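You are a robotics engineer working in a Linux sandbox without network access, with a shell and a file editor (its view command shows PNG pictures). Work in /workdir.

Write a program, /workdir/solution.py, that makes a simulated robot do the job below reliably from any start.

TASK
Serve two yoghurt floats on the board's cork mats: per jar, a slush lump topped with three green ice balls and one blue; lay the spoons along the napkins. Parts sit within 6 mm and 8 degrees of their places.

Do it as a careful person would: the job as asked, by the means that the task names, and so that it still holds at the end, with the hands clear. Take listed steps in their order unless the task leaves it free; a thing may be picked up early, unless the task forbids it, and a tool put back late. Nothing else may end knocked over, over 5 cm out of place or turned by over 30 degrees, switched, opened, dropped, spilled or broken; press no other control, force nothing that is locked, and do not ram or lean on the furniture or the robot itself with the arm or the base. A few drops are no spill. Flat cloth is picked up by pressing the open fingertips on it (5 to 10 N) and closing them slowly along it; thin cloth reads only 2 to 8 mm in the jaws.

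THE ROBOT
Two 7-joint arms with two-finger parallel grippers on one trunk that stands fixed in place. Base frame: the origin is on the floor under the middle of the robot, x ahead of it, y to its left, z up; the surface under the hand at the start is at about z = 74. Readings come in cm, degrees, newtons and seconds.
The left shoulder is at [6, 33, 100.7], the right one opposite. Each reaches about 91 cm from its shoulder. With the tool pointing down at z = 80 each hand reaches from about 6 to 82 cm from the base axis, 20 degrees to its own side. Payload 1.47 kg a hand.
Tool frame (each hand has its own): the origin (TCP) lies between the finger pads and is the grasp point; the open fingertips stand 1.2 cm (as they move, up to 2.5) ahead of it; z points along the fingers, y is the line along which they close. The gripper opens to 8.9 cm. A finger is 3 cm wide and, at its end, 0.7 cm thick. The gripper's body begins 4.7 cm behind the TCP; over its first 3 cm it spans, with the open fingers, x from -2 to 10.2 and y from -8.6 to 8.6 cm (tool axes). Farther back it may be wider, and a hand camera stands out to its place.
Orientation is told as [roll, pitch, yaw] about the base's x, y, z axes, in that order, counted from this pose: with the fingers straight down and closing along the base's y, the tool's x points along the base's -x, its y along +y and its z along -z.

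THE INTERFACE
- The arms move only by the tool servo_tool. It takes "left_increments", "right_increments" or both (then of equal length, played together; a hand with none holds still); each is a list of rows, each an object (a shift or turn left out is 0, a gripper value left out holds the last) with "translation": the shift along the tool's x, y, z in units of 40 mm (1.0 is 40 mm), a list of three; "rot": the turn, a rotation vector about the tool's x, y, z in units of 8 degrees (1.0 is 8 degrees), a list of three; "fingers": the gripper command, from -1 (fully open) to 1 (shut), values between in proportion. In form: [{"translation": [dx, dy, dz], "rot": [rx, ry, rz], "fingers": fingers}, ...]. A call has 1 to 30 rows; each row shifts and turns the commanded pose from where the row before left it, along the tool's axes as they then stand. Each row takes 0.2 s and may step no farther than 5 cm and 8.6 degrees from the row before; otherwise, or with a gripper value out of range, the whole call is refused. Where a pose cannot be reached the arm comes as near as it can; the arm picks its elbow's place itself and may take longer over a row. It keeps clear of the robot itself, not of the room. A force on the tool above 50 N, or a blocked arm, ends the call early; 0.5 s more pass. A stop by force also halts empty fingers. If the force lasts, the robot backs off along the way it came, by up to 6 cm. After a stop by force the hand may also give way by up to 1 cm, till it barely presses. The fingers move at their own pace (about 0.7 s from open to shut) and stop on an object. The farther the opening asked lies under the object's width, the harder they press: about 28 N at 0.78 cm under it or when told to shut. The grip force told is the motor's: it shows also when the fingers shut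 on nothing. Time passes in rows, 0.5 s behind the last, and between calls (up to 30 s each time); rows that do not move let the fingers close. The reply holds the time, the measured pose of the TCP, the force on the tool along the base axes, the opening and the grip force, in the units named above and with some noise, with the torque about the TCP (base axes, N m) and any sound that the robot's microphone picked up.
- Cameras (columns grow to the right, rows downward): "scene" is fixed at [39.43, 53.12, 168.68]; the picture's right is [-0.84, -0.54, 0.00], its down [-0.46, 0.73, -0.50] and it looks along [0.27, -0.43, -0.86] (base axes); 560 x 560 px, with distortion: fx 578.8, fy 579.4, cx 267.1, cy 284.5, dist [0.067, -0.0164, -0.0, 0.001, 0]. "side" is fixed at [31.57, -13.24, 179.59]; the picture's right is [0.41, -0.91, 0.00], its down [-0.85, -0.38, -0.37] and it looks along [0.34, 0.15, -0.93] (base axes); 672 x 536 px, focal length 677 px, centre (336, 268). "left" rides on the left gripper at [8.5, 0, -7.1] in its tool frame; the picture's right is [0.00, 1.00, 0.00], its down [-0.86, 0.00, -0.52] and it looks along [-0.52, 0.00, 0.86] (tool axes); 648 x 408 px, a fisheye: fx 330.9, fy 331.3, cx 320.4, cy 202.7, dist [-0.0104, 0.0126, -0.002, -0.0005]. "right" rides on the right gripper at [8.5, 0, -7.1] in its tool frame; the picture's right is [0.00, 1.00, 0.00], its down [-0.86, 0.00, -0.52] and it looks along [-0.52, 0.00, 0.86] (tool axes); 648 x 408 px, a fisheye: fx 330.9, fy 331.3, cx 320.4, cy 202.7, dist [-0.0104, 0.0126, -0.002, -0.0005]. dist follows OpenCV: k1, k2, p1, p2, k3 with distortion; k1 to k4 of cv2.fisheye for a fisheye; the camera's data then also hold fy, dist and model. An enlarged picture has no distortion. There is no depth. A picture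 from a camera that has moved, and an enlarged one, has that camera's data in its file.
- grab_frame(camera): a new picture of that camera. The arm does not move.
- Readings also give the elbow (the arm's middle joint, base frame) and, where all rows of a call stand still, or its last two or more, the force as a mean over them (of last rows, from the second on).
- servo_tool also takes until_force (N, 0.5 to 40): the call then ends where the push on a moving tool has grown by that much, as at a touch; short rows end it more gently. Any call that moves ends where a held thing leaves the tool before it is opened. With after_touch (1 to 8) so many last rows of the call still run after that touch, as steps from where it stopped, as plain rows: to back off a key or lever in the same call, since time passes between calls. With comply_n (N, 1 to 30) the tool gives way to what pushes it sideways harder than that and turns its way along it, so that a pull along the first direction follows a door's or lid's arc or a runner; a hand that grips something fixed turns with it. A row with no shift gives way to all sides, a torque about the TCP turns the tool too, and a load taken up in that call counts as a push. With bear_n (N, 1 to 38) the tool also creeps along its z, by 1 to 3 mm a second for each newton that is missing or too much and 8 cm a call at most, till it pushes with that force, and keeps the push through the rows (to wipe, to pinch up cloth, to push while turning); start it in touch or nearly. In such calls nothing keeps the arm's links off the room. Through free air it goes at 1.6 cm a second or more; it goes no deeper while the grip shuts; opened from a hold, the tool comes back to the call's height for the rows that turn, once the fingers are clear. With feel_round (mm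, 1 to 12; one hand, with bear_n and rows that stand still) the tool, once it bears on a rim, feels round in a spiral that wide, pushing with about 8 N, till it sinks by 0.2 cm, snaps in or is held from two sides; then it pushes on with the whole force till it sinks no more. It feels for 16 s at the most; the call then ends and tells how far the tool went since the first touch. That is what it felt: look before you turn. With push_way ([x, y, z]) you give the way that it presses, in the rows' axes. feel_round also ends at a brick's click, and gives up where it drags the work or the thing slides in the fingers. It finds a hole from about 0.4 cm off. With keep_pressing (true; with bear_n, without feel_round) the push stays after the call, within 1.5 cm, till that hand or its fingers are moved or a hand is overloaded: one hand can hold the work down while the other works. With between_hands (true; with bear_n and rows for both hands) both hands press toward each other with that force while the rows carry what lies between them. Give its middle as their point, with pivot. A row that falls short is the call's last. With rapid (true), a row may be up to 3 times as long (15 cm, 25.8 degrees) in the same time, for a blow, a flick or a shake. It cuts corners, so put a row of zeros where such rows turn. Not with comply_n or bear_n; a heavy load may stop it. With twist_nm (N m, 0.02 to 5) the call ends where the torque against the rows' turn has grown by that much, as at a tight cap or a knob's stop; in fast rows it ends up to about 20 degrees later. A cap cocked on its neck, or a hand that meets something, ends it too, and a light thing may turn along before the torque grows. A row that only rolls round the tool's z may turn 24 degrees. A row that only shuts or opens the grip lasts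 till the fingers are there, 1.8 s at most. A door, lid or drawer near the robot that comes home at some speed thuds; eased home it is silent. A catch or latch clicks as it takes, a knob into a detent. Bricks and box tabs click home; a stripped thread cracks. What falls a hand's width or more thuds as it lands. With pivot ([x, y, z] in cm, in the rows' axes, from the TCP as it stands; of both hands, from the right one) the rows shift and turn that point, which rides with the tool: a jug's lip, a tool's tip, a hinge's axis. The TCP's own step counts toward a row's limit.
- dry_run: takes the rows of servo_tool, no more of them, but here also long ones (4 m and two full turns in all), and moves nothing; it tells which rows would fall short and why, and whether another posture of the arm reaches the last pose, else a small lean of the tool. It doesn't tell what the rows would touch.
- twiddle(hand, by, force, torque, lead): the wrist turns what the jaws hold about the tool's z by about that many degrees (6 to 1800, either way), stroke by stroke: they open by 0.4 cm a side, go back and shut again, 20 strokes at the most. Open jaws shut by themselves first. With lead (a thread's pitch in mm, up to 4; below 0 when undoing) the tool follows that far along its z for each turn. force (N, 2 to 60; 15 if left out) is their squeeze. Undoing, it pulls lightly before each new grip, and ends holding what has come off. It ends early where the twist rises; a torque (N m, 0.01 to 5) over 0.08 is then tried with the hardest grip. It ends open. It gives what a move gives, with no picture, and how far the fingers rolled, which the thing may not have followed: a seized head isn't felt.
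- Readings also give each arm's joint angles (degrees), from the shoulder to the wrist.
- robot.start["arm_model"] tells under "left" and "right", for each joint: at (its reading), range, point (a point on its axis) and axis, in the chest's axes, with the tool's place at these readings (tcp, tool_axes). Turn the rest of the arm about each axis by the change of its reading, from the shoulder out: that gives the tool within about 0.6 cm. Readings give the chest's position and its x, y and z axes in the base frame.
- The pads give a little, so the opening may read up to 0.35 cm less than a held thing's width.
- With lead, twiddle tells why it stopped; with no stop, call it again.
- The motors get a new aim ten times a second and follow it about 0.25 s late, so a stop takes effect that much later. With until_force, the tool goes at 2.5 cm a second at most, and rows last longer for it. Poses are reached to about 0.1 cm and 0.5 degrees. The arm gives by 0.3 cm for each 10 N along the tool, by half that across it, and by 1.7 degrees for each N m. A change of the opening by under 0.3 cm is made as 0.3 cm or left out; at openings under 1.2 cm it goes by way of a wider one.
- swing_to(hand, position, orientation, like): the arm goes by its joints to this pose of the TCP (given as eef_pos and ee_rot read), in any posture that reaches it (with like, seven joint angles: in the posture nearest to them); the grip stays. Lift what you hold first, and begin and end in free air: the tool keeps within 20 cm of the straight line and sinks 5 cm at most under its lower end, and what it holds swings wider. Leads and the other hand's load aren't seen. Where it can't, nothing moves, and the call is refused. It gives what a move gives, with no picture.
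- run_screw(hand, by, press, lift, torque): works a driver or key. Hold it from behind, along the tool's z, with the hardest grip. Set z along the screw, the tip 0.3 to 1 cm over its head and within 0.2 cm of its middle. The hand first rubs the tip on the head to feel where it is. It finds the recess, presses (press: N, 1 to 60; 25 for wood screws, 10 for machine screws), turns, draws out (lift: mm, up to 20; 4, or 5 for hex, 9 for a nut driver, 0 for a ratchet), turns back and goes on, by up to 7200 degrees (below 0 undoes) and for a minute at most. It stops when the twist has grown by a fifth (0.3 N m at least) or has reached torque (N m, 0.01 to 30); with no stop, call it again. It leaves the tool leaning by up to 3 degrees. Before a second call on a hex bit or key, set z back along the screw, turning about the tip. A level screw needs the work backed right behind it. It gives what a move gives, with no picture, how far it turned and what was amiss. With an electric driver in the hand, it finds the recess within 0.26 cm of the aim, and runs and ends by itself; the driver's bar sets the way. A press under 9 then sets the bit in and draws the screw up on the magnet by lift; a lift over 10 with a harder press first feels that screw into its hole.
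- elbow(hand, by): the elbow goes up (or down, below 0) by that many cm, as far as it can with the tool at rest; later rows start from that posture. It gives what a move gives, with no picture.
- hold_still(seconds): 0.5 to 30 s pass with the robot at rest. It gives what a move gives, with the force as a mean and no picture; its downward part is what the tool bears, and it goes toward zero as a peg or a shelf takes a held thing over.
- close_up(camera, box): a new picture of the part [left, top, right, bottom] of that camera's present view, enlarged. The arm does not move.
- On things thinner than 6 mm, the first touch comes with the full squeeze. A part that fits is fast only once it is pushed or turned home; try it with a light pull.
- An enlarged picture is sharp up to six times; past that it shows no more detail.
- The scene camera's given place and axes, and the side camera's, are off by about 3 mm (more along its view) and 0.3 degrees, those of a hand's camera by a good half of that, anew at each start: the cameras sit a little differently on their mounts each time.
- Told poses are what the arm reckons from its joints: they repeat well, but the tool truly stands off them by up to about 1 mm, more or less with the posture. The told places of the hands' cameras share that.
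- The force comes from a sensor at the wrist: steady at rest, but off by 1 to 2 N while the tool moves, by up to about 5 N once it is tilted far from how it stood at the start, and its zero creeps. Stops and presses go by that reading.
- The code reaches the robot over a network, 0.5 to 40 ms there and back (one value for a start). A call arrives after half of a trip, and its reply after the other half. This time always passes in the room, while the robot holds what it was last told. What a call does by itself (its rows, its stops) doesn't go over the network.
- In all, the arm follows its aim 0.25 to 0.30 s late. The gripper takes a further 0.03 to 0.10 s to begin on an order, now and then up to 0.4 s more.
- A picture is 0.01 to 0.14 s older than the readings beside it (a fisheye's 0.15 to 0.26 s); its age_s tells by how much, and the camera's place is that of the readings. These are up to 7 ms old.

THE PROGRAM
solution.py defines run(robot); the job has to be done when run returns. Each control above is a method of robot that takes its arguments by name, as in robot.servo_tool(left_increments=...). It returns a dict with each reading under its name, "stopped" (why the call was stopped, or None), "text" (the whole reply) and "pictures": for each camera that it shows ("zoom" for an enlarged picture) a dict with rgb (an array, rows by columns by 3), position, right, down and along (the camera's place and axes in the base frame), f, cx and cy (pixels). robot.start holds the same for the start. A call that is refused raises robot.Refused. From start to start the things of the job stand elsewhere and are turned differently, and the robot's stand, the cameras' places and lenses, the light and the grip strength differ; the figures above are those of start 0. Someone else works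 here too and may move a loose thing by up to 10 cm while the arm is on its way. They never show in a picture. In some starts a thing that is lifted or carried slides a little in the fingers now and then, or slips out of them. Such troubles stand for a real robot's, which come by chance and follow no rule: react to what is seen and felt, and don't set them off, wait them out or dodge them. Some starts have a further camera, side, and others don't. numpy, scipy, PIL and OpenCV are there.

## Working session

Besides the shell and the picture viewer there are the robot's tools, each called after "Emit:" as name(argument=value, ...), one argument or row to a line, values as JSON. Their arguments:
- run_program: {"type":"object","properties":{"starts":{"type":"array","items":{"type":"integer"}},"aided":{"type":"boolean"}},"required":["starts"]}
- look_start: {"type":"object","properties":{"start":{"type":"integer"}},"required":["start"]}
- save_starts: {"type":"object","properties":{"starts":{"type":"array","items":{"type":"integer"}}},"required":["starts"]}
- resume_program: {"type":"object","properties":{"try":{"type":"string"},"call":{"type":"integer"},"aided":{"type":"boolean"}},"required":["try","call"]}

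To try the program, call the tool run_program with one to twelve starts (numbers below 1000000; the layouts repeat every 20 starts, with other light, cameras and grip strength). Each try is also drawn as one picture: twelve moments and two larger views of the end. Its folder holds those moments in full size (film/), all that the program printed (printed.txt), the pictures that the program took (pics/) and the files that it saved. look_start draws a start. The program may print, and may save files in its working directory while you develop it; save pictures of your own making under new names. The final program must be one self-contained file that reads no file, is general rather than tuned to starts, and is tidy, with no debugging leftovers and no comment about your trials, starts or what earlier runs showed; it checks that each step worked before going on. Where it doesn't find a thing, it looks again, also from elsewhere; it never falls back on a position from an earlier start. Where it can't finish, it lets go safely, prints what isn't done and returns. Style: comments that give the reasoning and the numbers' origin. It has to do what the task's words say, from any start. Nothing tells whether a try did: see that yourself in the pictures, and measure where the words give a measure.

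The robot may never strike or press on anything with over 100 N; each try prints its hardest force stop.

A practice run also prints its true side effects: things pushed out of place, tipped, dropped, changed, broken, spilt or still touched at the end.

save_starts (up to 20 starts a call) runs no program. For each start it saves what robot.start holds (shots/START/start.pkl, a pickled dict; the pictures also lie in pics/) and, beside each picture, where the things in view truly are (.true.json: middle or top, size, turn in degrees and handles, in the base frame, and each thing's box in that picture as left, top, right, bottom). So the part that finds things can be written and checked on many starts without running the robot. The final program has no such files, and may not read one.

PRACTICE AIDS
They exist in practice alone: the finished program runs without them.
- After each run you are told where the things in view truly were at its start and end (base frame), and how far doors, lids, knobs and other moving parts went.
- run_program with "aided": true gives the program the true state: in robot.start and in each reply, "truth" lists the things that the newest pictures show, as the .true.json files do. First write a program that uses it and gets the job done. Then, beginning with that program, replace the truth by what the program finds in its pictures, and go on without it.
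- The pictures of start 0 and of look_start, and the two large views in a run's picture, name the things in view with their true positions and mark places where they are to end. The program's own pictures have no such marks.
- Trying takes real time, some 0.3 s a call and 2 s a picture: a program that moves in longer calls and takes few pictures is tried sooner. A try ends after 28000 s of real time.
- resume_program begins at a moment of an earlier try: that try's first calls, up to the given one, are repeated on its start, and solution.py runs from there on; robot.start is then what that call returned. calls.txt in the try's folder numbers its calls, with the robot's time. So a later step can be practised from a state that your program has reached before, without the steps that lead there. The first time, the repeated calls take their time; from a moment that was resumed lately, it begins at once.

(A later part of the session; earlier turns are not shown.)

Emit:
run_program(
  starts=[4010,4011,4012,4013,4014,4015,4016,4017,4018,4019],
)

```text
start 4010: the program ran to its end; ended at 1105 s after 761 calls; force stops 0; side effects: none; picture: runs/083_start4010/film.png
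truly, at the start (base frame, cm): serving board middle [45.7, 7.6, 74.9], turned 162.0 degrees; glass jar middle [64.9, 31.0, 78.6], turned -108.0 degrees; slush lump middle [48.6, 40.3, 75.7], turned -89.0 degrees; float spoon middle [71.0, -20.9, 76.1], turned -108.0 degrees; green ice ball middle [77.7, -9.9, 75.2], turned -34.0 degrees; green ice ball middle [58.8, -7.6, 75.2], turned -159.0 degrees; green ice ball middle [50.6, -39.2, 75.2], turned 55.0 degrees; blue ice ball middle [69.2, -2.5, 75.2], turned 178.0 degrees; glass jar middle [72.3, 15.6, 78.6], turned 160.0 degrees; slush lump middle [48.7, 32.3, 75.7], turned -89.0 degrees; float spoon middle [69.4, -25.8, 76.1], turned -108.0 degrees; green ice ball middle [49.1, -7.8, 75.2], turned 8.0 degrees; green ice ball middle [72.5, -7.8, 75.2], turned -36.0 degrees; green ice ball middle [78.0, -32.6, 75.2], turned 129.0 degrees; blue ice ball middle [70.5, -14.0, 75.2], turned 167.0 degrees; slush dish middle [48.6, 36.3, 74.4], turned -89.0 degrees
truly, at the end (base frame, cm): serving board middle [45.7, 7.5, 74.9], turned 162.0 degrees; glass jar middle [56.0, 4.2, 79.8], turned -137.0 degrees; slush lump middle [56.0, 4.2, 79.9], turned -166.0 degrees; float spoon middle [48.4, 6.5, 76.2], turned 162.0 degrees; green ice ball middle [42.7, 9.9, 82.4], turned 5.0 degrees; green ice ball middle [57.7, 5.0, 82.4], turned -126.0 degrees; green ice ball middle [54.6, 3.2, 82.4], turned 91.0 degrees; blue ice ball middle [40.3, 10.6, 82.4], turned -167.0 degrees; glass jar middle [40.9, 9.1, 79.8], turned 145.0 degrees; slush lump middle [40.8, 9.2, 79.9], turned -137.0 degrees; float spoon middle [33.2, 11.4, 76.2], turned 162.0 degrees; green ice ball middle [56.9, 2.5, 82.4], turned 23.0 degrees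; green ice ball middle [41.8, 7.4, 82.4], turned -3.0 degrees; green ice ball middle [39.3, 8.1, 82.4], turned -176.0 degrees; blue ice ball middle [55.4, 5.7, 82.4], turned -178.0 degrees; slush dish middle [48.6, 36.3, 74.4], turned -89.0 degrees
Looking again: the lump is not where it was.
Both floats are served.

start 4011: the program ran to its end; ended at 1044 s after 685 calls; force stops 0; side effects: none; picture: runs/083_start4011/film.png
truly, at the start (base frame, cm): serving board middle [69.4, 17.4, 74.9], turned -84.0 degrees; glass jar middle [52.7, 23.5, 78.6], turned -166.0 degrees; slush lump middle [53.4, 51.0, 75.7], turned -59.0 degrees; float spoon middle [80.8, -5.4, 76.1], turned -75.0 degrees; green ice ball middle [69.1, -3.5, 75.2], turned 161.0 degrees; green ice ball middle [47.1, -22.6, 75.2], turned 86.0 degrees; green ice ball middle [41.4, -27.9, 75.2], turned -56.0 degrees; blue ice ball middle [36.3, -7.7, 75.2], turned 85.0 degrees; glass jar middle [78.3, 53.2, 78.6], turned 117.0 degrees; slush lump middle [57.5, 44.1, 75.7], turned -59.0 degrees; float spoon middle [82.1, -10.4, 76.1], turned -75.0 degrees; green ice ball middle [73.1, -25.3, 75.2], turned 169.0 degrees; green ice ball middle [47.8, 14.2, 75.2], turned 138.0 degrees; green ice ball middle [41.2, 7.6, 75.2], turned 51.0 degrees; blue ice ball middle [49.0, 8.7, 75.2], turned -100.0 degrees; ice ball mould middle [55.5, -14.0, 74.4], turned -90.0 degrees
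truly, at the end (base frame, cm): serving board middle [69.4, 17.4, 74.9], turned -84.0 degrees; glass jar middle [68.3, 28.3, 79.8], turned -151.0 degrees; slush lump middle [69.6, 12.5, 79.9], turned -116.0 degrees; float spoon middle [70.8, 4.5, 76.2], turned -84.0 degrees; green ice ball middle [71.5, 11.4, 82.4], turned 179.0 degrees; green ice ball middle [70.9, 13.8, 82.4], turned 71.0 degrees; green ice ball middle [66.8, 29.6, 82.4], turned 3.0 degrees; blue ice ball middle [69.0, 11.3, 82.4], turned 130.0 degrees; glass jar middle [69.9, 12.5, 79.8], turned 86.0 degrees; slush lump middle [68.1, 28.5, 79.9], turned -31.0 degrees; float spoon middle [69.3, 20.3, 76.2], turned -84.0 degrees; green ice ball middle [68.5, 13.6, 82.4], turned -155.0 degrees; green ice ball middle [69.9, 27.3, 82.4], turned 153.0 degrees; green ice ball middle [69.3, 29.7, 82.4], turned 81.0 degrees; blue ice ball middle [67.2, 27.2, 82.4], turned -70.0 degrees; slush dish middle [55.4, 47.6, 74.4], turned -59.0 degrees
Both floats are served.

start 4012: the program ran to its end; ended at 1082 s after 728 calls; force stops 0; side effects: none; picture: runs/083_start4012/film.png
truly, at the start (base frame, cm): serving board middle [57.4, 9.2, 74.9], turned -89.0 degrees; glass jar middle [69.5, 44.5, 78.6], turned 18.0 degrees; slush lump middle [51.1, 41.1, 75.7], turned -77.0 degrees; float spoon middle [74.1, -18.0, 76.1], turned -100.0 degrees; green ice ball middle [50.3, -38.1, 75.2], turned 30.0 degrees; green ice ball middle [45.1, 2.3, 75.2], turned -161.0 degrees; green ice ball middle [35.6, -14.0, 75.2], turned -80.0 degrees; blue ice ball middle [46.5, -8.2, 75.2], turned 145.0 degrees; glass jar middle [76.6, 8.4, 78.6], turned 176.0 degrees; slush lump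 middle [52.9, 33.3, 75.7], turned -77.0 degrees; float spoon middle [73.2, -23.1, 76.1], turned -100.0 degrees; green ice ball middle [69.3, 4.1, 75.2], turned 179.0 degrees; green ice ball middle [38.6, 9.1, 75.2], turned -172.0 degrees; green ice ball middle [74.9, -7.1, 75.2], turned 71.0 degrees; blue ice ball middle [41.9, -20.0, 75.2], turned 99.0 degrees; slush dish middle [52.0, 37.2, 74.4], turned -77.0 degrees
truly, at the end (base frame, cm): serving board middle [57.4, 9.2, 74.9], turned -89.0 degrees; glass jar middle [57.2, 20.2, 79.8], turned -12.0 degrees; slush lump middle [57.4, 4.2, 79.9], turned -125.0 degrees; float spoon middle [57.8, -3.8, 76.2], turned -89.0 degrees; green ice ball middle [58.7, 5.4, 82.4], turned 59.0 degrees; green ice ball middle [56.0, 21.5, 82.4], turned -119.0 degrees; green ice ball middle [58.4, 21.4, 82.4], turned -34.0 degrees; blue ice ball middle [56.3, 3.1, 82.4], turned 130.0 degrees; glass jar middle [57.5, 4.2, 79.8], turned 160.0 degrees; slush lump middle [57.2, 20.2, 79.9], turned -70.0 degrees; float spoon middle [57.4, 12.2, 76.2], turned -89.0 degrees; green ice ball middle [58.7, 3.0, 82.4], turned 147.0 degrees; green ice ball middle [58.5, 18.9, 82.4], turned -153.0 degrees; green ice ball middle [56.2, 5.6, 82.4], turned 86.0 degrees; blue ice ball middle [56.0, 19.1, 82.4], turned 144.0 degrees; slush dish middle [52.0, 37.2, 74.4], turned -77.0 degrees
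Looking again: the jar is not where it was.
Both floats are served.

start 4013: the program ran to its end; ended at 1131 s after 738 calls; force stops 0; side effects: none; picture: runs/083_start4013/film.png
truly, at the start (base frame, cm): serving board middle [62.4, 3.9, 74.9], turned -84.0 degrees; glass jar middle [76.4, 41.9, 78.6], turned 97.0 degrees; slush lump middle [44.4, 35.1, 75.7], turned -76.0 degrees; float spoon middle [71.1, -21.4, 76.1], turned -90.0 degrees; green ice ball middle [77.7, 10.8, 75.2], turned -175.0 degrees; green ice ball middle [46.6, 9.1, 75.2], turned 91.0 degrees; green ice ball middle [66.1, -32.6, 75.2], turned -20.0 degrees; blue ice ball middle [76.4, -8.0, 75.2], turned -89.0 degrees; glass jar middle [69.7, 27.4, 78.6], turned 7.0 degrees; slush lump middle [46.4, 27.3, 75.7], turned -76.0 degrees; float spoon middle [71.1, -26.6, 76.1], turned -90.0 degrees; green ice ball middle [44.4, -3.2, 75.2], turned 63.0 degrees; green ice ball middle [75.0, -16.0, 75.2], turned 109.0 degrees; green ice ball middle [77.5, 0.8, 75.2], turned 55.0 degrees; blue ice ball middle [84.5, -25.3, 75.2], turned -120.0 degrees; slush dish middle [45.4, 31.2, 74.4], turned -76.0 degrees
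truly, at the end (base frame, cm): serving board middle [62.4, 3.9, 74.9], turned -84.0 degrees; glass jar middle [63.0, -1.1, 79.8], turned 67.0 degrees; slush lump middle [63.0, -1.0, 79.9], turned -124.0 degrees; float spoon middle [62.3, 6.9, 76.2], turned -84.0 degrees; green ice ball middle [59.8, 16.1, 82.4], turned -180.0 degrees; green ice ball middle [62.3, 16.2, 82.4], turned 106.0 degrees; green ice ball middle [64.1, 0.2, 82.4], turned 6.0 degrees; blue ice ball middle [60.3, 13.6, 82.4], turned -59.0 degrees; glass jar middle [61.3, 14.8, 79.8], turned -9.0 degrees; slush lump middle [61.1, 15.1, 79.9], turned -52.0 degrees; float spoon middle [64.0, -9.0, 76.2], turned -84.0 degrees; green ice ball middle [62.6, 13.8, 82.4], turned 96.0 degrees; green ice ball middle [64.4, -2.1, 82.4], turned 90.0 degrees; green ice ball middle [61.7, 0.1, 82.4], turned 59.0 degrees; blue ice ball middle [62.0, -2.4, 82.4], turned -89.0 degrees; slush dish middle [45.4, 31.2, 74.4], turned -76.0 degrees
Looking again: the jar slid down in the fingers.
Both floats are served.

start 4014: the program ran to its end; ended at 1197 s after 811 calls; force stops 0; side effects: none; picture: runs/083_start4014/film.png
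truly, at the start (base frame, cm): serving board middle [56.5, 8.9, 74.9], turned 0.0 degrees; glass jar middle [72.3, 36.0, 78.6], turned -90.0 degrees; slush lump middle [58.6, 30.6, 75.7], turned -82.0 degrees; float spoon middle [77.5, -26.5, 76.1], turned -77.0 degrees; green ice ball middle [63.7, -9.4, 75.2], turned -178.0 degrees; green ice ball middle [37.0, -38.3, 75.2], turned 30.0 degrees; green ice ball middle [76.3, -20.1, 75.2], turned 32.0 degrees; blue ice ball middle [38.2, -32.8, 75.2], turned 59.0 degrees; glass jar middle [78.6, 23.4, 78.6], turned 50.0 degrees; slush lump middle [59.8, 22.7, 75.7], turned -82.0 degrees; float spoon middle [78.7, -31.5, 76.1], turned -77.0 degrees; green ice ball middle [80.2, -8.7, 75.2], turned -130.0 degrees; green ice ball middle [69.8, -42.5, 75.2], turned -46.0 degrees; green ice ball middle [52.6, -40.0, 75.2], turned -51.0 degrees; blue ice ball middle [78.8, -3.7, 75.2], turned 67.0 degrees; slush dish middle [59.2, 26.6, 74.4], turned -82.0 degrees
truly, at the end (base frame, cm): serving board middle [56.5, 8.9, 74.9], turned 0.0 degrees; glass jar middle [61.5, 9.0, 79.8], turned -121.0 degrees; slush lump middle [61.4, 9.1, 79.9], turned -105.0 degrees; float spoon middle [69.5, 9.0, 76.2], turned 0.0 degrees; green ice ball middle [46.6, 10.1, 82.4], turned -155.0 degrees; green ice ball middle [60.2, 10.2, 82.4], turned 90.0 degrees; green ice ball middle [62.6, 10.5, 82.4], turned 44.0 degrees; blue ice ball middle [46.7, 7.6, 82.4], turned 74.0 degrees; glass jar middle [45.4, 8.9, 79.8], turned 35.0 degrees; slush lump middle [45.3, 9.0, 79.9], turned -70.0 degrees; float spoon middle [53.5, 9.0, 76.2], turned 1.0 degrees; green ice ball middle [60.2, 7.7, 82.4], turned -85.0 degrees; green ice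 ball middle [44.1, 10.3, 82.4], turned 16.0 degrees; green ice ball middle [44.0, 7.6, 82.4], turned 0.0 degrees; blue ice ball middle [62.5, 7.9, 82.4], turned 83.0 degrees; ice ball mould middle [60.5, -29.0, 74.4], turned -90.0 degrees
Looking again: the jar is not where it was.
Both floats are served.

start 4015: the program ran to its end; ended at 1418 s after 900 calls; force stops 0; side effects: none; picture: runs/083_start4015/film.png
truly, at the start (base frame, cm): serving board middle [49.3, 8.9, 74.9], turned 0.0 degrees; glass jar middle [75.4, 11.9, 78.6], turned -124.0 degrees; slush lump middle [49.7, 34.0, 75.7], turned -92.0 degrees; float spoon middle [74.4, -25.3, 76.1], turned -84.0 degrees; green ice ball middle [43.9, -34.7, 75.2], turned -177.0 degrees; green ice ball middle [61.6, -3.0, 75.2], turned -167.0 degrees; green ice ball middle [57.3, -15.8, 75.2], turned -176.0 degrees; blue ice ball middle [39.8, -18.6, 75.2], turned -88.0 degrees; glass jar middle [76.6, -11.9, 78.6], turned 58.0 degrees; slush lump middle [49.5, 26.0, 75.7], turned -92.0 degrees; float spoon middle [75.0, -30.4, 76.1], turned -84.0 degrees; green ice ball middle [50.3, -9.2, 75.2], turned -11.0 degrees; green ice ball middle [62.8, -12.8, 75.2], turned -153.0 degrees; green ice ball middle [47.6, -41.5, 75.2], turned -50.0 degrees; blue ice ball middle [67.5, -13.1, 75.2], turned 12.0 degrees; slush dish middle [49.6, 30.0, 74.4], turned -92.0 degrees
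truly, at the end (base frame, cm): serving board middle [49.3, 8.9, 74.9], turned 0.0 degrees; glass jar middle [38.3, 8.8, 79.8], turned -139.0 degrees; slush lump middle [54.2, 9.0, 79.9], turned -120.0 degrees; float spoon middle [46.2, 9.2, 76.2], turned -1.0 degrees; green ice ball middle [37.2, 10.1, 82.4], turned 37.0 degrees; green ice ball middle [39.6, 10.3, 82.4], turned -32.0 degrees; green ice ball middle [53.0, 7.7, 82.4], turned -127.0 degrees; blue ice ball middle [55.5, 7.9, 82.4], turned -57.0 degrees; glass jar middle [54.2, 8.9, 79.8], turned 88.0 degrees; slush lump middle [38.0, 8.8, 79.9], turned -59.0 degrees; float spoon middle [62.3, 9.0, 76.2], turned 0.0 degrees; green ice ball middle [36.9, 7.6, 82.4], turned 83.0 degrees; green ice ball middle [55.3, 10.2, 82.4], turned -126.0 degrees; green ice ball middle [52.8, 10.3, 82.4], turned 12.0 degrees; blue ice ball middle [39.3, 7.7, 82.4], turned 43.0 degrees; slush dish middle [49.6, 30.0, 74.4], turned -92.0 degrees
Looking again: the jar is not where it was.
Both floats are served.

start 4016: the program ran to its end; ended at 1299 s after 832 calls; force stops 0; side effects: none; picture: runs/083_start4016/film.png
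truly, at the start (base frame, cm): serving board middle [68.3, 15.8, 74.9], turned 99.0 degrees; glass jar middle [44.8, 20.2, 78.6], turned 125.0 degrees; slush lump middle [56.4, 50.4, 75.7], turned -101.0 degrees; float spoon middle [75.3, -12.2, 76.1], turned -99.0 degrees; green ice ball middle [81.6, 7.4, 75.2], turned 65.0 degrees; green ice ball middle [41.7, -17.7, 75.2], turned 72.0 degrees; green ice ball middle [84.3, -6.8, 75.2], turned -112.0 degrees; blue ice ball middle [49.8, 1.8, 75.2], turned -23.0 degrees; glass jar middle [76.1, 42.6, 78.6], turned 10.0 degrees; slush lump middle [55.0, 42.5, 75.7], turned -101.0 degrees; float spoon middle [74.5, -17.4, 76.1], turned -99.0 degrees; green ice ball middle [51.6, -17.8, 75.2], turned 46.0 degrees; green ice ball middle [51.5, -24.5, 75.2], turned -35.0 degrees; green ice ball middle [69.9, -28.0, 75.2], turned -143.0 degrees; blue ice ball middle [78.1, -4.5, 75.2], turned 21.0 degrees; slush dish middle [55.7, 46.5, 74.4], turned -101.0 degrees
truly, at the end (base frame, cm): serving board middle [68.3, 15.8, 74.9], turned 99.0 degrees; glass jar middle [70.1, 5.0, 79.8], turned 110.0 degrees; slush lump middle [69.9, 5.0, 79.9], turned -174.0 degrees; float spoon middle [66.2, 28.6, 76.2], turned 99.0 degrees; green ice ball middle [69.0, 19.7, 82.4], turned 113.0 degrees; green ice ball middle [69.0, 3.5, 82.4], turned 91.0 degrees; green ice ball middle [66.2, 21.8, 82.4], turned -79.0 degrees; blue ice ball middle [71.1, 6.3, 82.4], turned -7.0 degrees; glass jar middle [67.6, 20.7, 79.8], turned -18.0 degrees; slush lump middle [67.5, 20.7, 79.9], turned -136.0 degrees; float spoon middle [68.7, 12.9, 76.2], turned 99.0 degrees; green ice ball middle [68.6, 6.1, 82.4], turned 29.0 degrees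; green ice ball middle [66.5, 19.4, 82.4], turned -1.0 degrees; green ice ball middle [71.5, 4.0, 82.4], turned -119.0 degrees; blue ice ball middle [68.6, 22.1, 82.4], turned 7.0 degrees; slush dish middle [55.7, 46.5, 74.4], turned -101.0 degrees
Looking again: the spoon is not in the fingers.
Both floats are served.

start 4017: the program ran to its end; ended at 987 s after 682 calls; force stops 0; side effects: none; picture: runs/083_start4017/film.png
truly, at the start (base frame, cm): serving board middle [64.3, -7.0, 74.9], turned 5.0 degrees; glass jar middle [83.3, 30.5, 78.6], turned 162.0 degrees; slush lump middle [47.5, 26.6, 75.7], turned -51.0 degrees; float spoon middle [71.2, -31.0, 76.1], turned -110.0 degrees; green ice ball middle [77.0, -43.7, 75.2], turned -101.0 degrees; green ice ball middle [62.1, -45.6, 75.2], turned -14.0 degrees; green ice ball middle [53.1, -35.2, 75.7], turned -86.0 degrees; blue ice ball middle [78.9, -22.1, 75.2], turned -140.0 degrees; glass jar middle [76.1, 11.4, 78.6], turned 36.0 degrees; slush lump middle [52.6, 20.4, 75.7], turned -51.0 degrees; float spoon middle [69.4, -35.9, 76.1], turned -110.0 degrees; green ice ball middle [39.4, -35.3, 75.2], turned 41.0 degrees; green ice ball middle [66.8, -20.8, 75.2], turned -18.0 degrees; green ice ball middle [35.8, -45.2, 75.2], turned 19.0 degrees; blue ice ball middle [33.8, -27.9, 75.2], turned 107.0 degrees; ice ball mould middle [55.6, -33.1, 74.4], turned -90.0 degrees
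truly, at the end (base frame, cm): serving board middle [64.3, -7.0, 74.9], turned 5.0 degrees; glass jar middle [69.4, -6.5, 79.8], turned 132.0 degrees; slush lump middle [69.2, -6.3, 79.9], turned -76.0 degrees; float spoon middle [77.2, -5.6, 76.2], turned 5.0 degrees; green ice ball middle [70.6, -5.2, 82.4], turned -53.0 degrees; green ice ball middle [68.2, -5.4, 82.4], turned 45.0 degrees; green ice ball middle [68.4, -7.8, 82.4], turned -67.0 degrees; blue ice ball middle [70.8, -7.6, 82.4], turned -139.0 degrees; glass jar middle [53.4, -7.9, 79.8], turned 6.0 degrees; slush lump middle [53.3, -7.9, 79.9], turned -79.0 degrees; float spoon middle [61.3, -7.1, 76.2], turned 6.0 degrees; green ice ball middle [54.4, -6.3, 82.4], turned 72.0 degrees; green ice ball middle [52.0, -6.6, 82.4], turned -1.0 degrees; green ice ball middle [52.0, -9.3, 82.4], turned 72.0 degrees; blue ice ball middle [54.7, -9.0, 82.4], turned 122.0 degrees; ice ball mould middle [55.6, -33.1, 74.4], turned -90.0 degrees
Both floats are served.

start 4018: the program ran to its end; ended at 918 s after 613 calls; force stops 0; side effects: none; picture: runs/083_start4018/film.png
truly, at the start (base frame, cm): serving board middle [57.0, 5.5, 74.9], turned -87.0 degrees; glass jar middle [71.5, 3.5, 78.6], turned -80.0 degrees; slush lump middle [41.4, 31.4, 75.7], turned -100.0 degrees; float spoon middle [71.3, -19.8, 76.1], turned -88.0 degrees; green ice ball middle [43.4, -2.7, 75.2], turned -40.0 degrees; green ice ball middle [72.1, -32.9, 75.2], turned -99.0 degrees; green ice ball middle [66.6, -34.8, 75.2], turned -61.0 degrees; blue ice ball middle [32.8, -21.2, 75.2], turned 44.0 degrees; glass jar middle [62.9, 34.2, 78.6], turned -17.0 degrees; slush lump middle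 [40.0, 23.5, 75.7], turned -100.0 degrees; float spoon middle [71.5, -25.0, 76.1], turned -88.0 degrees; green ice ball middle [47.5, -38.8, 75.2], turned -39.0 degrees; green ice ball middle [72.9, -4.7, 75.2], turned -137.0 degrees; green ice ball middle [68.0, -6.1, 75.2], turned -91.0 degrees; blue ice ball middle [34.4, -9.1, 75.2], turned 145.0 degrees; ice ball mould middle [55.5, -24.0, 74.4], turned -90.0 degrees
truly, at the end (base frame, cm): serving board middle [57.0, 5.5, 74.9], turned -87.0 degrees; glass jar middle [57.2, 0.5, 79.8], turned -81.0 degrees; slush lump middle [57.1, 0.6, 79.9], turned -135.0 degrees; float spoon middle [56.9, 8.6, 76.2], turned -87.0 degrees; green ice ball middle [57.5, 17.7, 82.4], turned -10.0 degrees; green ice ball middle [57.9, 15.3, 82.4], turned -62.0 degrees; green ice ball middle [55.1, 17.9, 82.4], turned -2.0 degrees; blue ice ball middle [55.2, 15.5, 82.4], turned 90.0 degrees; glass jar middle [56.4, 16.5, 79.8], turned -32.0 degrees; slush lump middle [56.4, 16.5, 79.9], turned -60.0 degrees; float spoon middle [57.7, -7.4, 76.2], turned -87.0 degrees; green ice ball middle [58.4, 1.9, 82.4], turned 6.0 degrees; green ice ball middle [55.8, 1.9, 82.4], turned -149.0 degrees; green ice ball middle [58.8, -0.7, 82.4], turned -64.0 degrees; blue ice ball middle [56.0, -0.8, 82.4], turned 177.0 degrees; slush dish middle [40.7, 27.4, 74.4], turned -100.0 degrees
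Both floats are served.

start 4019: the program ran to its end; ended at 2180 s after 1421 calls; force stops 0; side effects: none; picture: runs/083_start4019/film.png
truly, at the start (base frame, cm): serving board middle [41.1, -2.3, 74.9], turned -169.0 degrees; glass jar middle [66.2, 17.9, 78.6], turned -3.0 degrees; slush lump middle [57.1, 36.9, 75.7], turned -80.0 degrees; float spoon middle [71.1, -29.7, 76.1], turned -99.0 degrees; green ice ball middle [34.7, -35.7, 75.2], turned 11.0 degrees; green ice ball middle [76.1, -41.5, 75.2], turned 136.0 degrees; green ice ball middle [67.5, -10.8, 75.2], turned -176.0 degrees; blue ice ball middle [36.7, -22.7, 75.2], turned -46.0 degrees; glass jar middle [71.3, -2.8, 78.6], turned 92.0 degrees; slush lump middle [58.4, 29.0, 75.7], turned -80.0 degrees; float spoon middle [70.3, -34.8, 76.1], turned -99.0 degrees; green ice ball middle [60.0, -43.7, 75.2], turned 134.0 degrees; green ice ball middle [38.2, -16.7, 75.2], turned -1.0 degrees; green ice ball middle [66.4, -42.4, 75.2], turned 51.0 degrees; blue ice ball middle [45.9, -34.8, 75.2], turned 29.0 degrees; ice ball mould middle [55.5, -29.0, 74.4], turned -90.0 degrees
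truly, at the end (base frame, cm): serving board middle [40.9, -2.5, 74.9], turned -169.0 degrees; glass jar middle [51.4, -0.3, 79.8], turned 48.0 degrees; slush lump middle [35.9, -3.4, 79.9], turned -124.0 degrees; float spoon middle [43.8, -2.0, 76.2], turned -170.0 degrees; green ice ball middle [37.2, -1.7, 82.4], turned 36.0 degrees; green ice ball middle [35.7, -5.2, 82.4], turned -144.0 degrees; green ice ball middle [50.0, -1.9, 81.9], turned -88.0 degrees; blue ice ball middle [49.6, 0.6, 82.3], turned -17.0 degrees; glass jar middle [35.9, -3.2, 79.8], turned 107.0 degrees; slush lump middle [52.2, 0.3, 79.9], turned -80.0 degrees; float spoon middle [28.1, -4.9, 76.2], turned -169.0 degrees; green ice ball middle [53.2, -1.2, 82.4], turned -8.0 degrees; green ice ball middle [52.6, 1.2, 82.4], turned -60.0 degrees; green ice ball middle [37.7, -4.0, 82.4], turned 109.0 degrees; blue ice ball middle [33.9, -2.9, 82.4], turned 63.0 degrees; slush dish middle [57.7, 33.0, 74.4], turned -80.0 degrees
Looking again: the jar is not in the fingers.
Looking again: the fingers met something on the way down to the jar.
Not done: green ball in jar 2, blue ball in jar 2
```

```bash
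cd /workdir && sed -n 1220,1680p solution.py
```

```text
    if best.score < -detour:
        thing = max(things, key=lambda thing: max(
            [score for take in takes[thing] for score, _ in take.values()], default=-np.inf))
        for spot in itertools.islice(free_spots(room, thing), 60 if kind == "spoon" else 8):
            there = options(thing, spot)
            first = join(thing, takes[thing], there, spot)
            first.score += join(thing, there, puts, goal).score - detour
            best = max(best, first, key=lambda plan: plan.score)
    return best if np.isfinite(best.score) else None


def free_spots(room, thing):
    """Bare spots where both hands reach, on which the thing can be set down for a moment."""
    points = combinations(np.arange(32.0, 70.0, 3.0), np.arange(-24.0, 25.0, 3.0), [TABLE])
    spare = room.clearance(points, (TABLE, thing)) - RADIUS[thing.kind]
    spare[~room.area[cells(points)]] = 0.0
    merit = np.minimum(spare, 3.5) - 0.05 * np.hypot(points[:, 0] - 45.0, 2.0 * points[:, 1])
    for k in np.argsort(-merit):
        if spare[k] > 1.0:
            for yaw in np.arange(0.0, 360.0, 30.0) if thing.kind == "spoon" else [0.0]:
                yield Goal(np.r_[points[k, :2], TABLE + HALF[thing.kind], yaw])


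def plan_pass(room, arms, spoon, place, spare):
    """Each hand's hold and pose for passing a spoon from one to the other just above a place of
    the table, or None.  They lean 45 degrees to their own sides, which is as far as they can so
    low, and so the spoon ends rolled by a quarter turn."""
    if abs(unit(place[3])[0]) > 0.6 or place[2] > TABLE + 1.0:
        return None           # only beside a spoon that points about ahead do the arms keep apart
    cloud, found = np.vstack(gripper(JAWS["green"].wide)), []
    for arm, v in zip(arms, GRIPS[[-1, 0]]):
        options = []
        for hold in holds("spoon"):
            if hold.family[0] == v and not (hold.tilt or hold.roll):
                upright = pose_for(arm, "spoon", hold, Goal(place))
                roll = -45.0 * SIDE[arm.hand] * np.sign(unit(upright[3])[0])
                pose = pose_with(place[:3] + 2.5 * UP, hold.middle, upright[3], 0.0, roll)
                poses = np.array([upright, pose, drawn_back(pose, 10.0)])
                options.append((rate(room, arm, poses, cloud, [spoon]).min(), hold, pose))
        score, *best = max(options, key=lambda option: option[0])
        if score < spare - 4.0:
            return None
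        found.append(best)
    return found


def shifts_within(most, step):
    """A grid of level shifts of at most that length."""
    line = np.arange(-most, most + step / 2, step)
    grid = combinations(line, line, [0.0])
    return grid[np.linalg.norm(grid, axis=1) <= most]


def distances(points, place):
    return np.linalg.norm(points[..., :2] - place[:2], axis=-1)


def drop_point(goal, balls):
    """The goal moved by a little, so that a ball falling there passes the rim and the other
    balls by as much as it can: a graze would send it across the jar."""
    points, radius = goal.place[:3] + shifts_within(0.6, 0.02), RADIUS["green"]
    spare = [MOUTH - 0.1 - radius - distances(points, goal.jar.place)]
    spare += [distances(points, ball.place) - 2.0 * radius for ball in balls]
    best = np.argmax(np.min(spare, 0).clip(max=0.3) - 0.1 * distances(points, goal.place))
    return Goal(np.r_[points[best], goal.place[3]], goal.jar)


def useful_shifts(jar, targets):
    """Shifts that bring the things in a jar nearer to their targets, as (thing, shift), the best
    first.  Balls go round the axis, all the same way, as far as the glass and the others allow."""
    axis, found = jar.place, []
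    turns = [direction(axis, thing.place) - direction(axis, target)
             for thing, target in targets.items()]
    common = direction(np.zeros(2), unit(np.array(turns)).sum(0))
    for (thing, target), most in itertools.product(targets.items(), (0.8, 0.5, 0.3)):
        shifts = shifts_within(most, 0.05)
        points, radius = thing.place[:3] + shifts, apart(target, axis)
        turn = common + wrap(direction(axis, points) - direction(axis, target) - common)
        error = (distances(points, axis) - radius) ** 2 + (radius * np.radians(turn)) ** 2
        length = np.linalg.norm(shifts, axis=1)
        farthest = max(AT_WALL, apart(thing.place, axis)) + 0.03
        free = (length > 0.12) & (distances(points, axis) < farthest)
        for other, part in itertools.product(targets.keys() - {thing}, (0.5, 1.0)):
            touching = min(2.0 * RADIUS[thing.kind], apart(thing.place, other.place))
            free &= distances(thing.place[:3] + part * shifts, other.place) > touching - 0.01
        gain = (error[length.argmin()] - error) * free
        if gain.max() > 0.03:
            found.append((gain.max(), thing, shifts[gain.argmax()]))
    return [(thing, shift) for _, thing, shift in sorted(found, key=lambda item: -item[0])]


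def touches(rolls):
    """The ways in which the shut fingertips can rest on a thing, as columns: heading from the
    bearing, tilt, roll, the touching point's x and y in the tool frame, and how far beside the
    thing's top that is.  Leaning fingers touch with their lowest edge; on a ball also with
    their end face, and then the last number is NaN."""
    found, xs, ys = [], (-1.2, -0.6, 0.0, 0.6, 1.2), (-0.3, 0.0, 0.3)
    backs = [0.0] if rolls else (0.0, 0.5, 1.0)
    for turn, tilt, roll in combinations(np.arange(-135.0, 136.0, 15.0),
                                         np.arange(-16.0, 33.0, 8.0), np.arange(-24.0, 25.0, 8.0)):
        found += itertools.product([turn], [tilt], [roll], [-PAD * np.sign(tilt)] if tilt else xs,
                                   [0.7 * np.sign(roll)] if roll else ys, backs)
        if rolls and 0.0 < np.hypot(tilt, roll) < 26.0:
            found += itertools.product([turn], [tilt], [roll], xs, ys, [np.nan])
    return np.array(found).T


def plan_stroke(arm, jar, thing, others, by):
    """First and last pose of a stroke that shifts a thing within a jar, with the shut fingertips
    resting on it; None if the fingers don't fit.  A lump is dragged along, while a ball rolls
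    and so goes half as far as the fingers."""
    rolls = thing.kind in BALLS
    turn, tilt, roll, x, y, back = touches(rolls)
    heading, flat, back = arm.bearing(jar.place) + turn, np.isnan(back), np.nan_to_num(back)
    fingers = tool_axes(pose_with(0.0, UP, heading, tilt, roll))[..., 2]
    normal = np.where(flat[:, None], -fingers, UP)
    rolled = rolls * (normal[:, 2:] * by - np.outer(normal @ by, UP))
    touch = thing.place[:3] + HALF[thing.kind] * normal - rolled / 2 - back[:, None] * unit(heading)
    first = pose_with(touch, np.c_[x, y, np.full_like(x, tip(0.0))], heading, tilt, roll)
    last = first + np.c_[by + rolled, np.zeros_like(rolled)]
    sideways = np.abs(unit(heading + 90.0) @ by)
    cost = (0.2 * np.abs(x) + (1.0 + flat) * (tilt ** 2 + 2.0 * roll ** 2) / 400.0
            + np.abs(heading - arm.aim[3]) / 180.0
            + back * (0.3 + sideways)             # a drag beside its middle would turn the lump
            + rolls * 2.0 * np.maximum(np.abs(y) + sideways / 2 - 0.4, 0.0))
    slack = np.minimum(arm.slack(first), arm.slack(shifted(last, 5.0 * UP)))
    cost += 0.5 * np.maximum(1.5 - slack, 0.0)
    order = np.flatnonzero(slack > 0.0)
    order = order[cost[order].argsort()]
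    cloud = np.vstack([gripper(0.0)[k] for k in (0, 1, 2, 4, 5, 6)])
    for part in np.array_split(order, 6):         # the cheapest first: this takes long
        points = np.hstack([carried(first[part], cloud), carried(last[part], cloud)])
        inside = points[..., 2] < jar.place[2] + HALF["jar"] + 0.5
        spare = MOUTH - (distances(points, jar.place) * inside).max(1)
        for ball in others:
            gap = np.linalg.norm(points - ball.place[:3], axis=2).min(1) - RADIUS[ball.kind]
            spare = np.minimum(spare, 2.0 * gap)
        if (spare > 0.15).any():
            merit = np.where(spare > 0.15, 5.0 * np.minimum(spare, 0.45) - cost[part], -np.inf)
            best = part[merit.argmax()]
            return first[best], last[best]
    return None


def plan_pry(room, arm, jar, lump):
    """The poses of a stroke that topples a lump onto its underside, or None.  One finger of the
    open hand goes down behind its top and pushes it against the glass, which levers its foot out.
    The path is that of a point near its crest, along the way that it falls and above the jar's
    middle.  With them comes the shift that the lump needs if the finger can't get behind it."""
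    way = unit(lump.place[3] + 180.0)
    across = np.cross(UP, way)
    ahead, leaning = (lump.place - jar.place)[:3] @ way, lump.tilt < 60.0
    behind = ahead - (1.1 if leaning else HALF["lump"] + 0.4)
    path = np.array([(0.0, 3.0), (0.3, 3.0), (0.85, 3.35), (1.4, 3.1), (1.7, 2.2)]) @ [way, UP]
    bearing, best = arm.bearing(jar.place), (-np.inf, None)
    turn, tilt, roll, aside = combinations(
        np.arange(-30.0, 31.0, 15.0), np.arange(-16.0, 33.0, 8.0), np.arange(-16.0, 17.0, 8.0),
        np.arange(-0.6, 0.7, 0.3)).T
    parts = gripper(OPEN)
    for side, finger in ((1.0, parts[:3]), (-1.0, parts[4:7])):
        heading = bearing + wrap(lump.place[3] + 90.0 * side + turn - bearing)
        edge = np.array([0.0, side * OPEN / 2, tip(OPEN)])
        poses = np.array([pose_with(jar.place[:3] + point + np.outer(aside, across), edge, heading,
                                    tilt, roll) for point in path])
        # A slanting top is met by the pad's lowest corner; pushed lower down, it would wedge.
        poses[..., 2] += leaning * PAD * np.abs(np.sin(np.radians(tilt)))
        # How far back each pose could go, and how far on, before the finger meets the glass.
        points = np.array([carried(row, np.vstack(finger)) for row in poses]) - jar.place[:3]
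        chord = np.sqrt(np.maximum((MOUTH - 0.22) ** 2 - (points @ across) ** 2, 0.0))
        chord[points[..., 2] > HALF["jar"] + 0.3] = np.inf
        back, on = (chord + points @ way).min(2), (chord - points @ way).min(2)
        start = np.maximum(-back[0], behind)
        short = np.maximum(-on, 0.0)
        poses[..., :3] += np.vstack([start, -short[1:]])[..., None] * way
        score = np.min([rate(room, arm, row, np.vstack(parts), [jar]) for row in poses[[0, -1]]], 0)
        score -= (4.0 * (start - behind + short.sum(0)) + (turn / 15.0) ** 2 + np.abs(aside)
                  + (tilt ** 2 + roll ** 2) / 600.0)
        fits = ((back + on).min(0) > 0.1) & (short.max(0) < 0.5)
        score[~fits | (start > max(behind + 0.2, -0.5))] = -np.inf
        k = score.argmax()
        if score[k] > best[0]:    # 1.2 ahead of the axis, it would meet the glass
            best = score[k], (poses[:, k], way * max(min(start[k] + 2.1, 1.0) - ahead, 0.2))
    return best[1]


def route(room, arm, goal, cloud, heights, tilts, skip=()):
    """Waypoints to a pose: up, across and down, as low and as straight as there is room for, and
    on the way tilted by no more than the first of the tilts that the arm's reach allows."""
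    start = arm.aim
    across = unit(direction(start, goal) + 90.0)
    ends = itertools.product(*[sorted({max(height, pose[2]) for height in heights})
                               for pose in (start, goal)])
    ways = sorted(itertools.product(tilts, ends, (0.0, -8.0, 8.0, -15.0, 15.0, -24.0, 24.0),
                                    (0.75, 0.5, 0.25)),
                  key=lambda way: (way[0], 0.7 * way[1][0] + 0.3 * way[1][1] + 0.12 * abs(way[2])))
    best = -np.inf, None
    for tilt, (leaving, arriving), aside, part in ways:
        first, last = raised(start, leaving), raised(goal, arriving)
        straight = first + part * (last - first)
        middle = shifted(straight, aside * across)
        middle[2], middle[4] = min(middle[2], leaving), min(middle[4], tilt)
        bent = np.abs(middle - straight).max() > 1.0
        poses = np.vstack([np.linspace(a, b, 3 + int(np.abs(b - a).max() / 2.0))
                           for a, b in ((first, middle), (middle, last))])
        room_left = room.room_at(poses, cloud, skip)
        # Where the way begins or ends in a tight place, it need not be roomier than that.
        margin = min(room_left.min() - min(1.5, room_left[0], room_left[-1]) + 0.2,
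                     arm.slack(poses).min() + 0.8,
                     middle[0] - min(24.0, first[0], last[0]) + 0.1)      # nearer is the trunk
        if margin > best[0]:
            best = margin, [first, middle, last, goal] if bent else [first, last, goal]
        if margin > 0.0:
            break
    return best[1]


# ---------------------------------------------------------------------------------------------
# The job.

# Places of the left camera (x, y, heading, tilt) that between them show the working area; the
# right one takes their mirror images, in an order that keeps the two hands apart.
SURVEY = np.array([(44.0, 38.0, 0.0, 18.0), (69.0, 38.0, 0.0, 26.0), (70.0, 12.0, -10.0, 26.0),
                   (45.0, 12.0, -10.0, 18.0)])
SURVEY_ORDER = ((0, 0), (1, 1), (2, 1), (1, 2), (0, 3), (3, 0))
SURVEY_HEIGHT = 111.0
ABOVE = {"jar": 19.0, "spoon": 24.0}      # a camera this far above them has its fingers clear


@dataclass(eq=False)
class Slot:
    """One place of the finished dish, as an offset from the board or from a jar's slot."""
    name: str
    kind: str
    offset: tuple
    jar: "Slot" = None
    waiting: tuple = None     # a ball's offset until its jar is full
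    thing: Thing = None
    tries: int = 0

    def goal(self, board, waiting=False):
        jar = self.jar and self.jar.thing
        base = board if jar is None else np.r_[jar.place[:3], board[3]]
        return Goal(np.r_[to_room(base, self.waiting if waiting else self.offset), board[3]], jar)

    def suits(self, thing, board, within):
        """Whether a thing lies that near this place, and a spoon turned by as little."""
        goal = self.goal(board).place
        turned = abs(wrap(thing.place[3] - goal[3])) * (self.kind == "spoon")
        off = max(apart(thing.place, goal), (turned + thing.tilt) / 13.0)
        return thing.kind == self.kind and off < within and not thing.flipped


def recipe():
    """The slots in the card's order."""
    jars = [Slot(f"jar {n}", "jar", (u, 0.0, HALF["jar"] - MAT_DEPTH))
            for n, u in enumerate(MATS, 1)]
    lumps = [Slot(f"lump in {jar.name}", "lump", (0.0, 0.0, LUMP_IN_JAR), jar) for jar in jars]
    on_lump = [0.0, 0.0, LUMP_IN_JAR + HALF["lump"] + HALF["green"]]
    balls = [Slot(f"{kind} ball in {jar.name}", kind, TOPPING_RADIUS * unit(angle) + on_lump, jar,
                  AT_WALL * unit(waiting) + on_lump)
             for jar in jars for kind, angle, waiting in TOPPING]
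    spoons = [Slot(f"spoon {n}", "spoon", ((box[0] + box[1]) / 2, 0.1, HALF["spoon"]))
              for n, box in enumerate(NAPKINS, 1)]
    return jars + lumps + balls + spoons


@dataclass
class Load:
    """A thing in the fingers."""
    arm: Arm
    thing: Thing
    hold: Hold
    middle: np.ndarray        # its middle in the tool frame
    gap: float                # the opening with it there

    def place(self):
        pose = self.arm.aim
        return np.r_[pose[:3] + tool_axes(pose) @ self.middle, pose[3] - self.hold.heading]

    def points(self):
        return to_room(self.place(), skin(self.thing.kind))


class Job:
    def __init__(self, robot):
        self.robot, self.link = robot, Link(robot)
        self.arms = [Arm(self.link, hand) for hand in HANDS]
        self.room, self.slots = Room(), recipe()
        self.tuning = {}          # for each arm, its camera's shift and colour cast
        self.load = None
        self.strokes = 60         # strokes left to mend with; a lump or a ball takes up to three

    # Looking.

    def photo(self, arm):
        arm.settle()
        picture = self.robot.grab_frame(camera=arm.hand)["pictures"][arm.hand]
        return View(picture, arm.aim, arm.gap)

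    def look(self, arm):
        return self.photo(arm).calibrate(*self.tuning[arm])

    def sweep(self):
        """Views of the whole table; the first sweep also calibrates the cameras."""
        photos = {arm: {} for arm in self.arms}
        for arm in self.arms:
            if arm.askew():
                self.park(arm)
        # When looking again has not helped, the cameras go to other places and face other ways.
        stations = SURVEY + bool(self.room.blur) * self.room.chance.uniform(
            (-8.0, 0.0, -15.0, 0.0), (0.0, 6.0, 15.0, 0.0), SURVEY.shape)
        for pair in SURVEY_ORDER:
            ways = {}
            for arm, k in zip(self.arms, pair):
                x, y, heading, tilt = stations[k]
                side = SIDE[arm.hand]
                pose = pose_with([x, side * y, SURVEY_HEIGHT], CAMERA, side * heading, tilt)
                ways[arm] = arm.steps([pose], 4.0)
            if self.link.play(ways):
                raise Trouble("an arm was stopped while looking the table over")
            for arm, k in zip(self.arms, pair):
                if k not in photos[arm]:
                    photos[arm][k] = self.photo(arm)
        views = []
        for arm in self.arms:
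            own = list(photos[arm].values())
            if arm not in self.tuning:
                shift = fit(own, finger_outline, [0.0] * 3, [0.5] * 3, [0.3] * 3).place
                self.tuning[arm] = shift, table_cast(own)
            views += [view.calibrate(*self.tuning[arm]) for view in own]
        return views

    def hide_jars(self, view):
        for thing in self.room.things:
            if thing.kind == "jar" and thing.served:
                view.hide(to_room(thing.place, skin("jar")))

    def survey(self):
        """Note anew where everything lies that is not served yet."""
        room, views = self.room, self.sweep()
        bare, room.area = bare_table(views)
        room.card = find_card(views, room.area)
        if room.card is not None:
            room.area &= over_box(room.card, (0.0, 99.0, -CARD_HALF, CARD_HALF), level(TABLE)) > 1.0
        for view in views:
            hide_card(view, room.card)
            self.hide_jars(view)
        yaws = np.arange(0.0, 360.0, 6.0) if room.board is None else (
            room.board[3] + np.arange(-48.0, 49.0, 6.0))
        board = find_board(views, room.area, yaws)
        if board is None:
            raise Trouble("the board is not in view")
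        room.board = board
        known = {kind: [thing.place for thing in room.loose(kind)] for kind in KINDS}
        served = [thing for thing in room.things if thing.served]
        room.things = list(served)
        for kind in KINDS:
            count = sum(slot.kind == kind for slot in self.missing())
            if count:
                places = [place for place in find(views, kind, room.area, known=known[kind])
                          if all(apart(place, thing.place) > 1.5 for thing in served)]
                room.things += [Thing(kind, place) for place in places[:count]]
        # At first the spoons lie on their rest and tell its yaw.
        alike = [spoon.place for spoon in room.loose("spoon")] if room.rest is None else [room.rest]
        if alike:
            off_board = room.area & (over_box(board, BOARD, level(TABLE)) > 3.0)
            rest = find_rest(views, off_board, alike[0][3])
            room.rest = room.rest if rest is None else rest
        room.map_clutter(bare)
        for thing in room.things:
            if not thing.served:
                thing.place = room.resting(thing.kind, thing.place)
                for slot in self.missing():
                    if slot.jar is None and slot.suits(thing, board, 0.7):
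                        slot.thing, thing.served = thing, True

    def overlook(self, arm, point, height, heading=None):
        """A view straight down on a point, from at least that far above it."""
        heading = arm.aim[3] if heading is None else heading
        options = combinations(np.arange(-180.0, 181.0, 15.0), (16.0, 24.0, 32.0, 40.0),
                               (0.0, 2.0, 4.0))
        poses = np.array([pose_with(point + (height + higher) * UP, CAMERA, heading + turn, tilt)
                          for turn, tilt, higher in options])
        gap = None if self.load else OPEN
        scores = rate(self.room, arm, poses, *self.bulk(arm, gap))
        scores -= np.abs(options - [0.0, 16.0, 0.0]) @ [0.02, 0.02, 0.1]
        if not np.isfinite(scores.max()):
            raise Trouble("no view from above can be reached")
        self.travel(arm, poses[scores.argmax()], gap)
        return self.look(arm)

    def look_past_jars(self, arm, thing):
        """A view of a thing, or None if too much of it is seen through a served jar."""
        view, points = self.look(arm), to_room(thing.place, skin(thing.kind))[None]
        shown = view.sample("light", points)[1].sum()
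        self.hide_jars(view)
        return view if view.sample("light", points)[1].sum() > 0.7 * shown else None

    def check_load(self, stopped=None):
        """Make sure that the load is still held as it was taken."""
        load = self.load
        kind, gap = load.thing.kind, load.arm.gap
        low, high = JAWS[kind].holding
        if "left the tool" in (stopped or "") or not low < gap < high:
            self.load = None
            raise Trouble(f"the {kind} is not in the fingers")
        slide = 4.0 * (load.gap - gap)        # a jar narrows by 0.25 cm for each cm of its height
        if kind == "jar" and slide > 1.0:
            load.middle -= slide * UP @ tool_axes(load.arm.aim)
            load.gap = gap
            raise Trouble("the jar slid down in the fingers")

    def carries_jar(self):
        return self.load is not None and self.load.thing.kind == "jar"

    # Moving.

    def bulk(self, arm, gap=None):
        """The hand with its load as tool-frame points, and the things that are part of it."""
        cloud = np.vstack(gripper(arm.gap if gap is None else gap))
        if self.load is None:
            return cloud, ()
        held = (self.load.points() - arm.aim[:3]) @ tool_axes(arm.aim)
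        return np.vstack([cloud, held]), (self.load.thing,)

    def go(self, arm, *way, step=4.0, gap=None):
        """Move through free air, and make sure of having arrived with the load."""
        poses = arm.steps(way, step)
        # A jar that slips is caught again by its neck, and that ends no call.  It goes in legs of
        # two rows, so that it is not dragged far before the opening shows it.
        leg = 2 if self.carries_jar() else len(poses)
        for first in range(0, len(poses), leg):
            stopped = arm.play(poses[first:first + leg], gap)
            if self.load:
                self.check_load(stopped)
            if stopped:
                break
        if stopped or np.linalg.norm(arm.measured()[:3] - way[-1][:3]) > 1.5:
            raise Trouble(f"the {arm.hand} arm did not arrive: {stopped}")

    def go_round(self, arm, pose, gap=None):
        """Go to a pose by a way that keeps clear of everything."""
        # Tilted further at mid range, the tool lines up with the forearm and the wrist flips.
        upright = apart(arm.aim, pose) > 12.0 and not self.carries_jar()
        tilts = (24.0, 90.0) if upright else (90.0,)
        heights, step = (TRAVEL, TRAVEL + 5.0), 4.0
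        if self.load:
            # Low and slowly: what slips out from under 4 cm stays upright, and a ball that is
            # lost at 10 cm/s rolls less than 5 cm.  A jar needs room to slide unnoticed.
            hanging = arm.aim[2] - self.load.points()[:, 2].min() + 0.7 * self.carries_jar()
            heights, step = hanging + BOARD_TOP + np.array([0.9, 2.3, 4.3, 10.3, 14.0]), 2.0
        cloud, skip = self.bulk(arm, gap)
        first, *way = route(self.room, arm, pose, cloud, heights, tilts, skip)
        if first[2] > arm.aim[2] + 0.1:
            self.go(arm, first, step=step / 2)
        self.go(arm, *way, step=step, gap=gap)

    def travel(self, arm, pose, gap=None):
        """The same, with a second try in the arm's best posture.  A swing would spill a jar."""
        try:
            self.go_round(arm, pose, gap)
```

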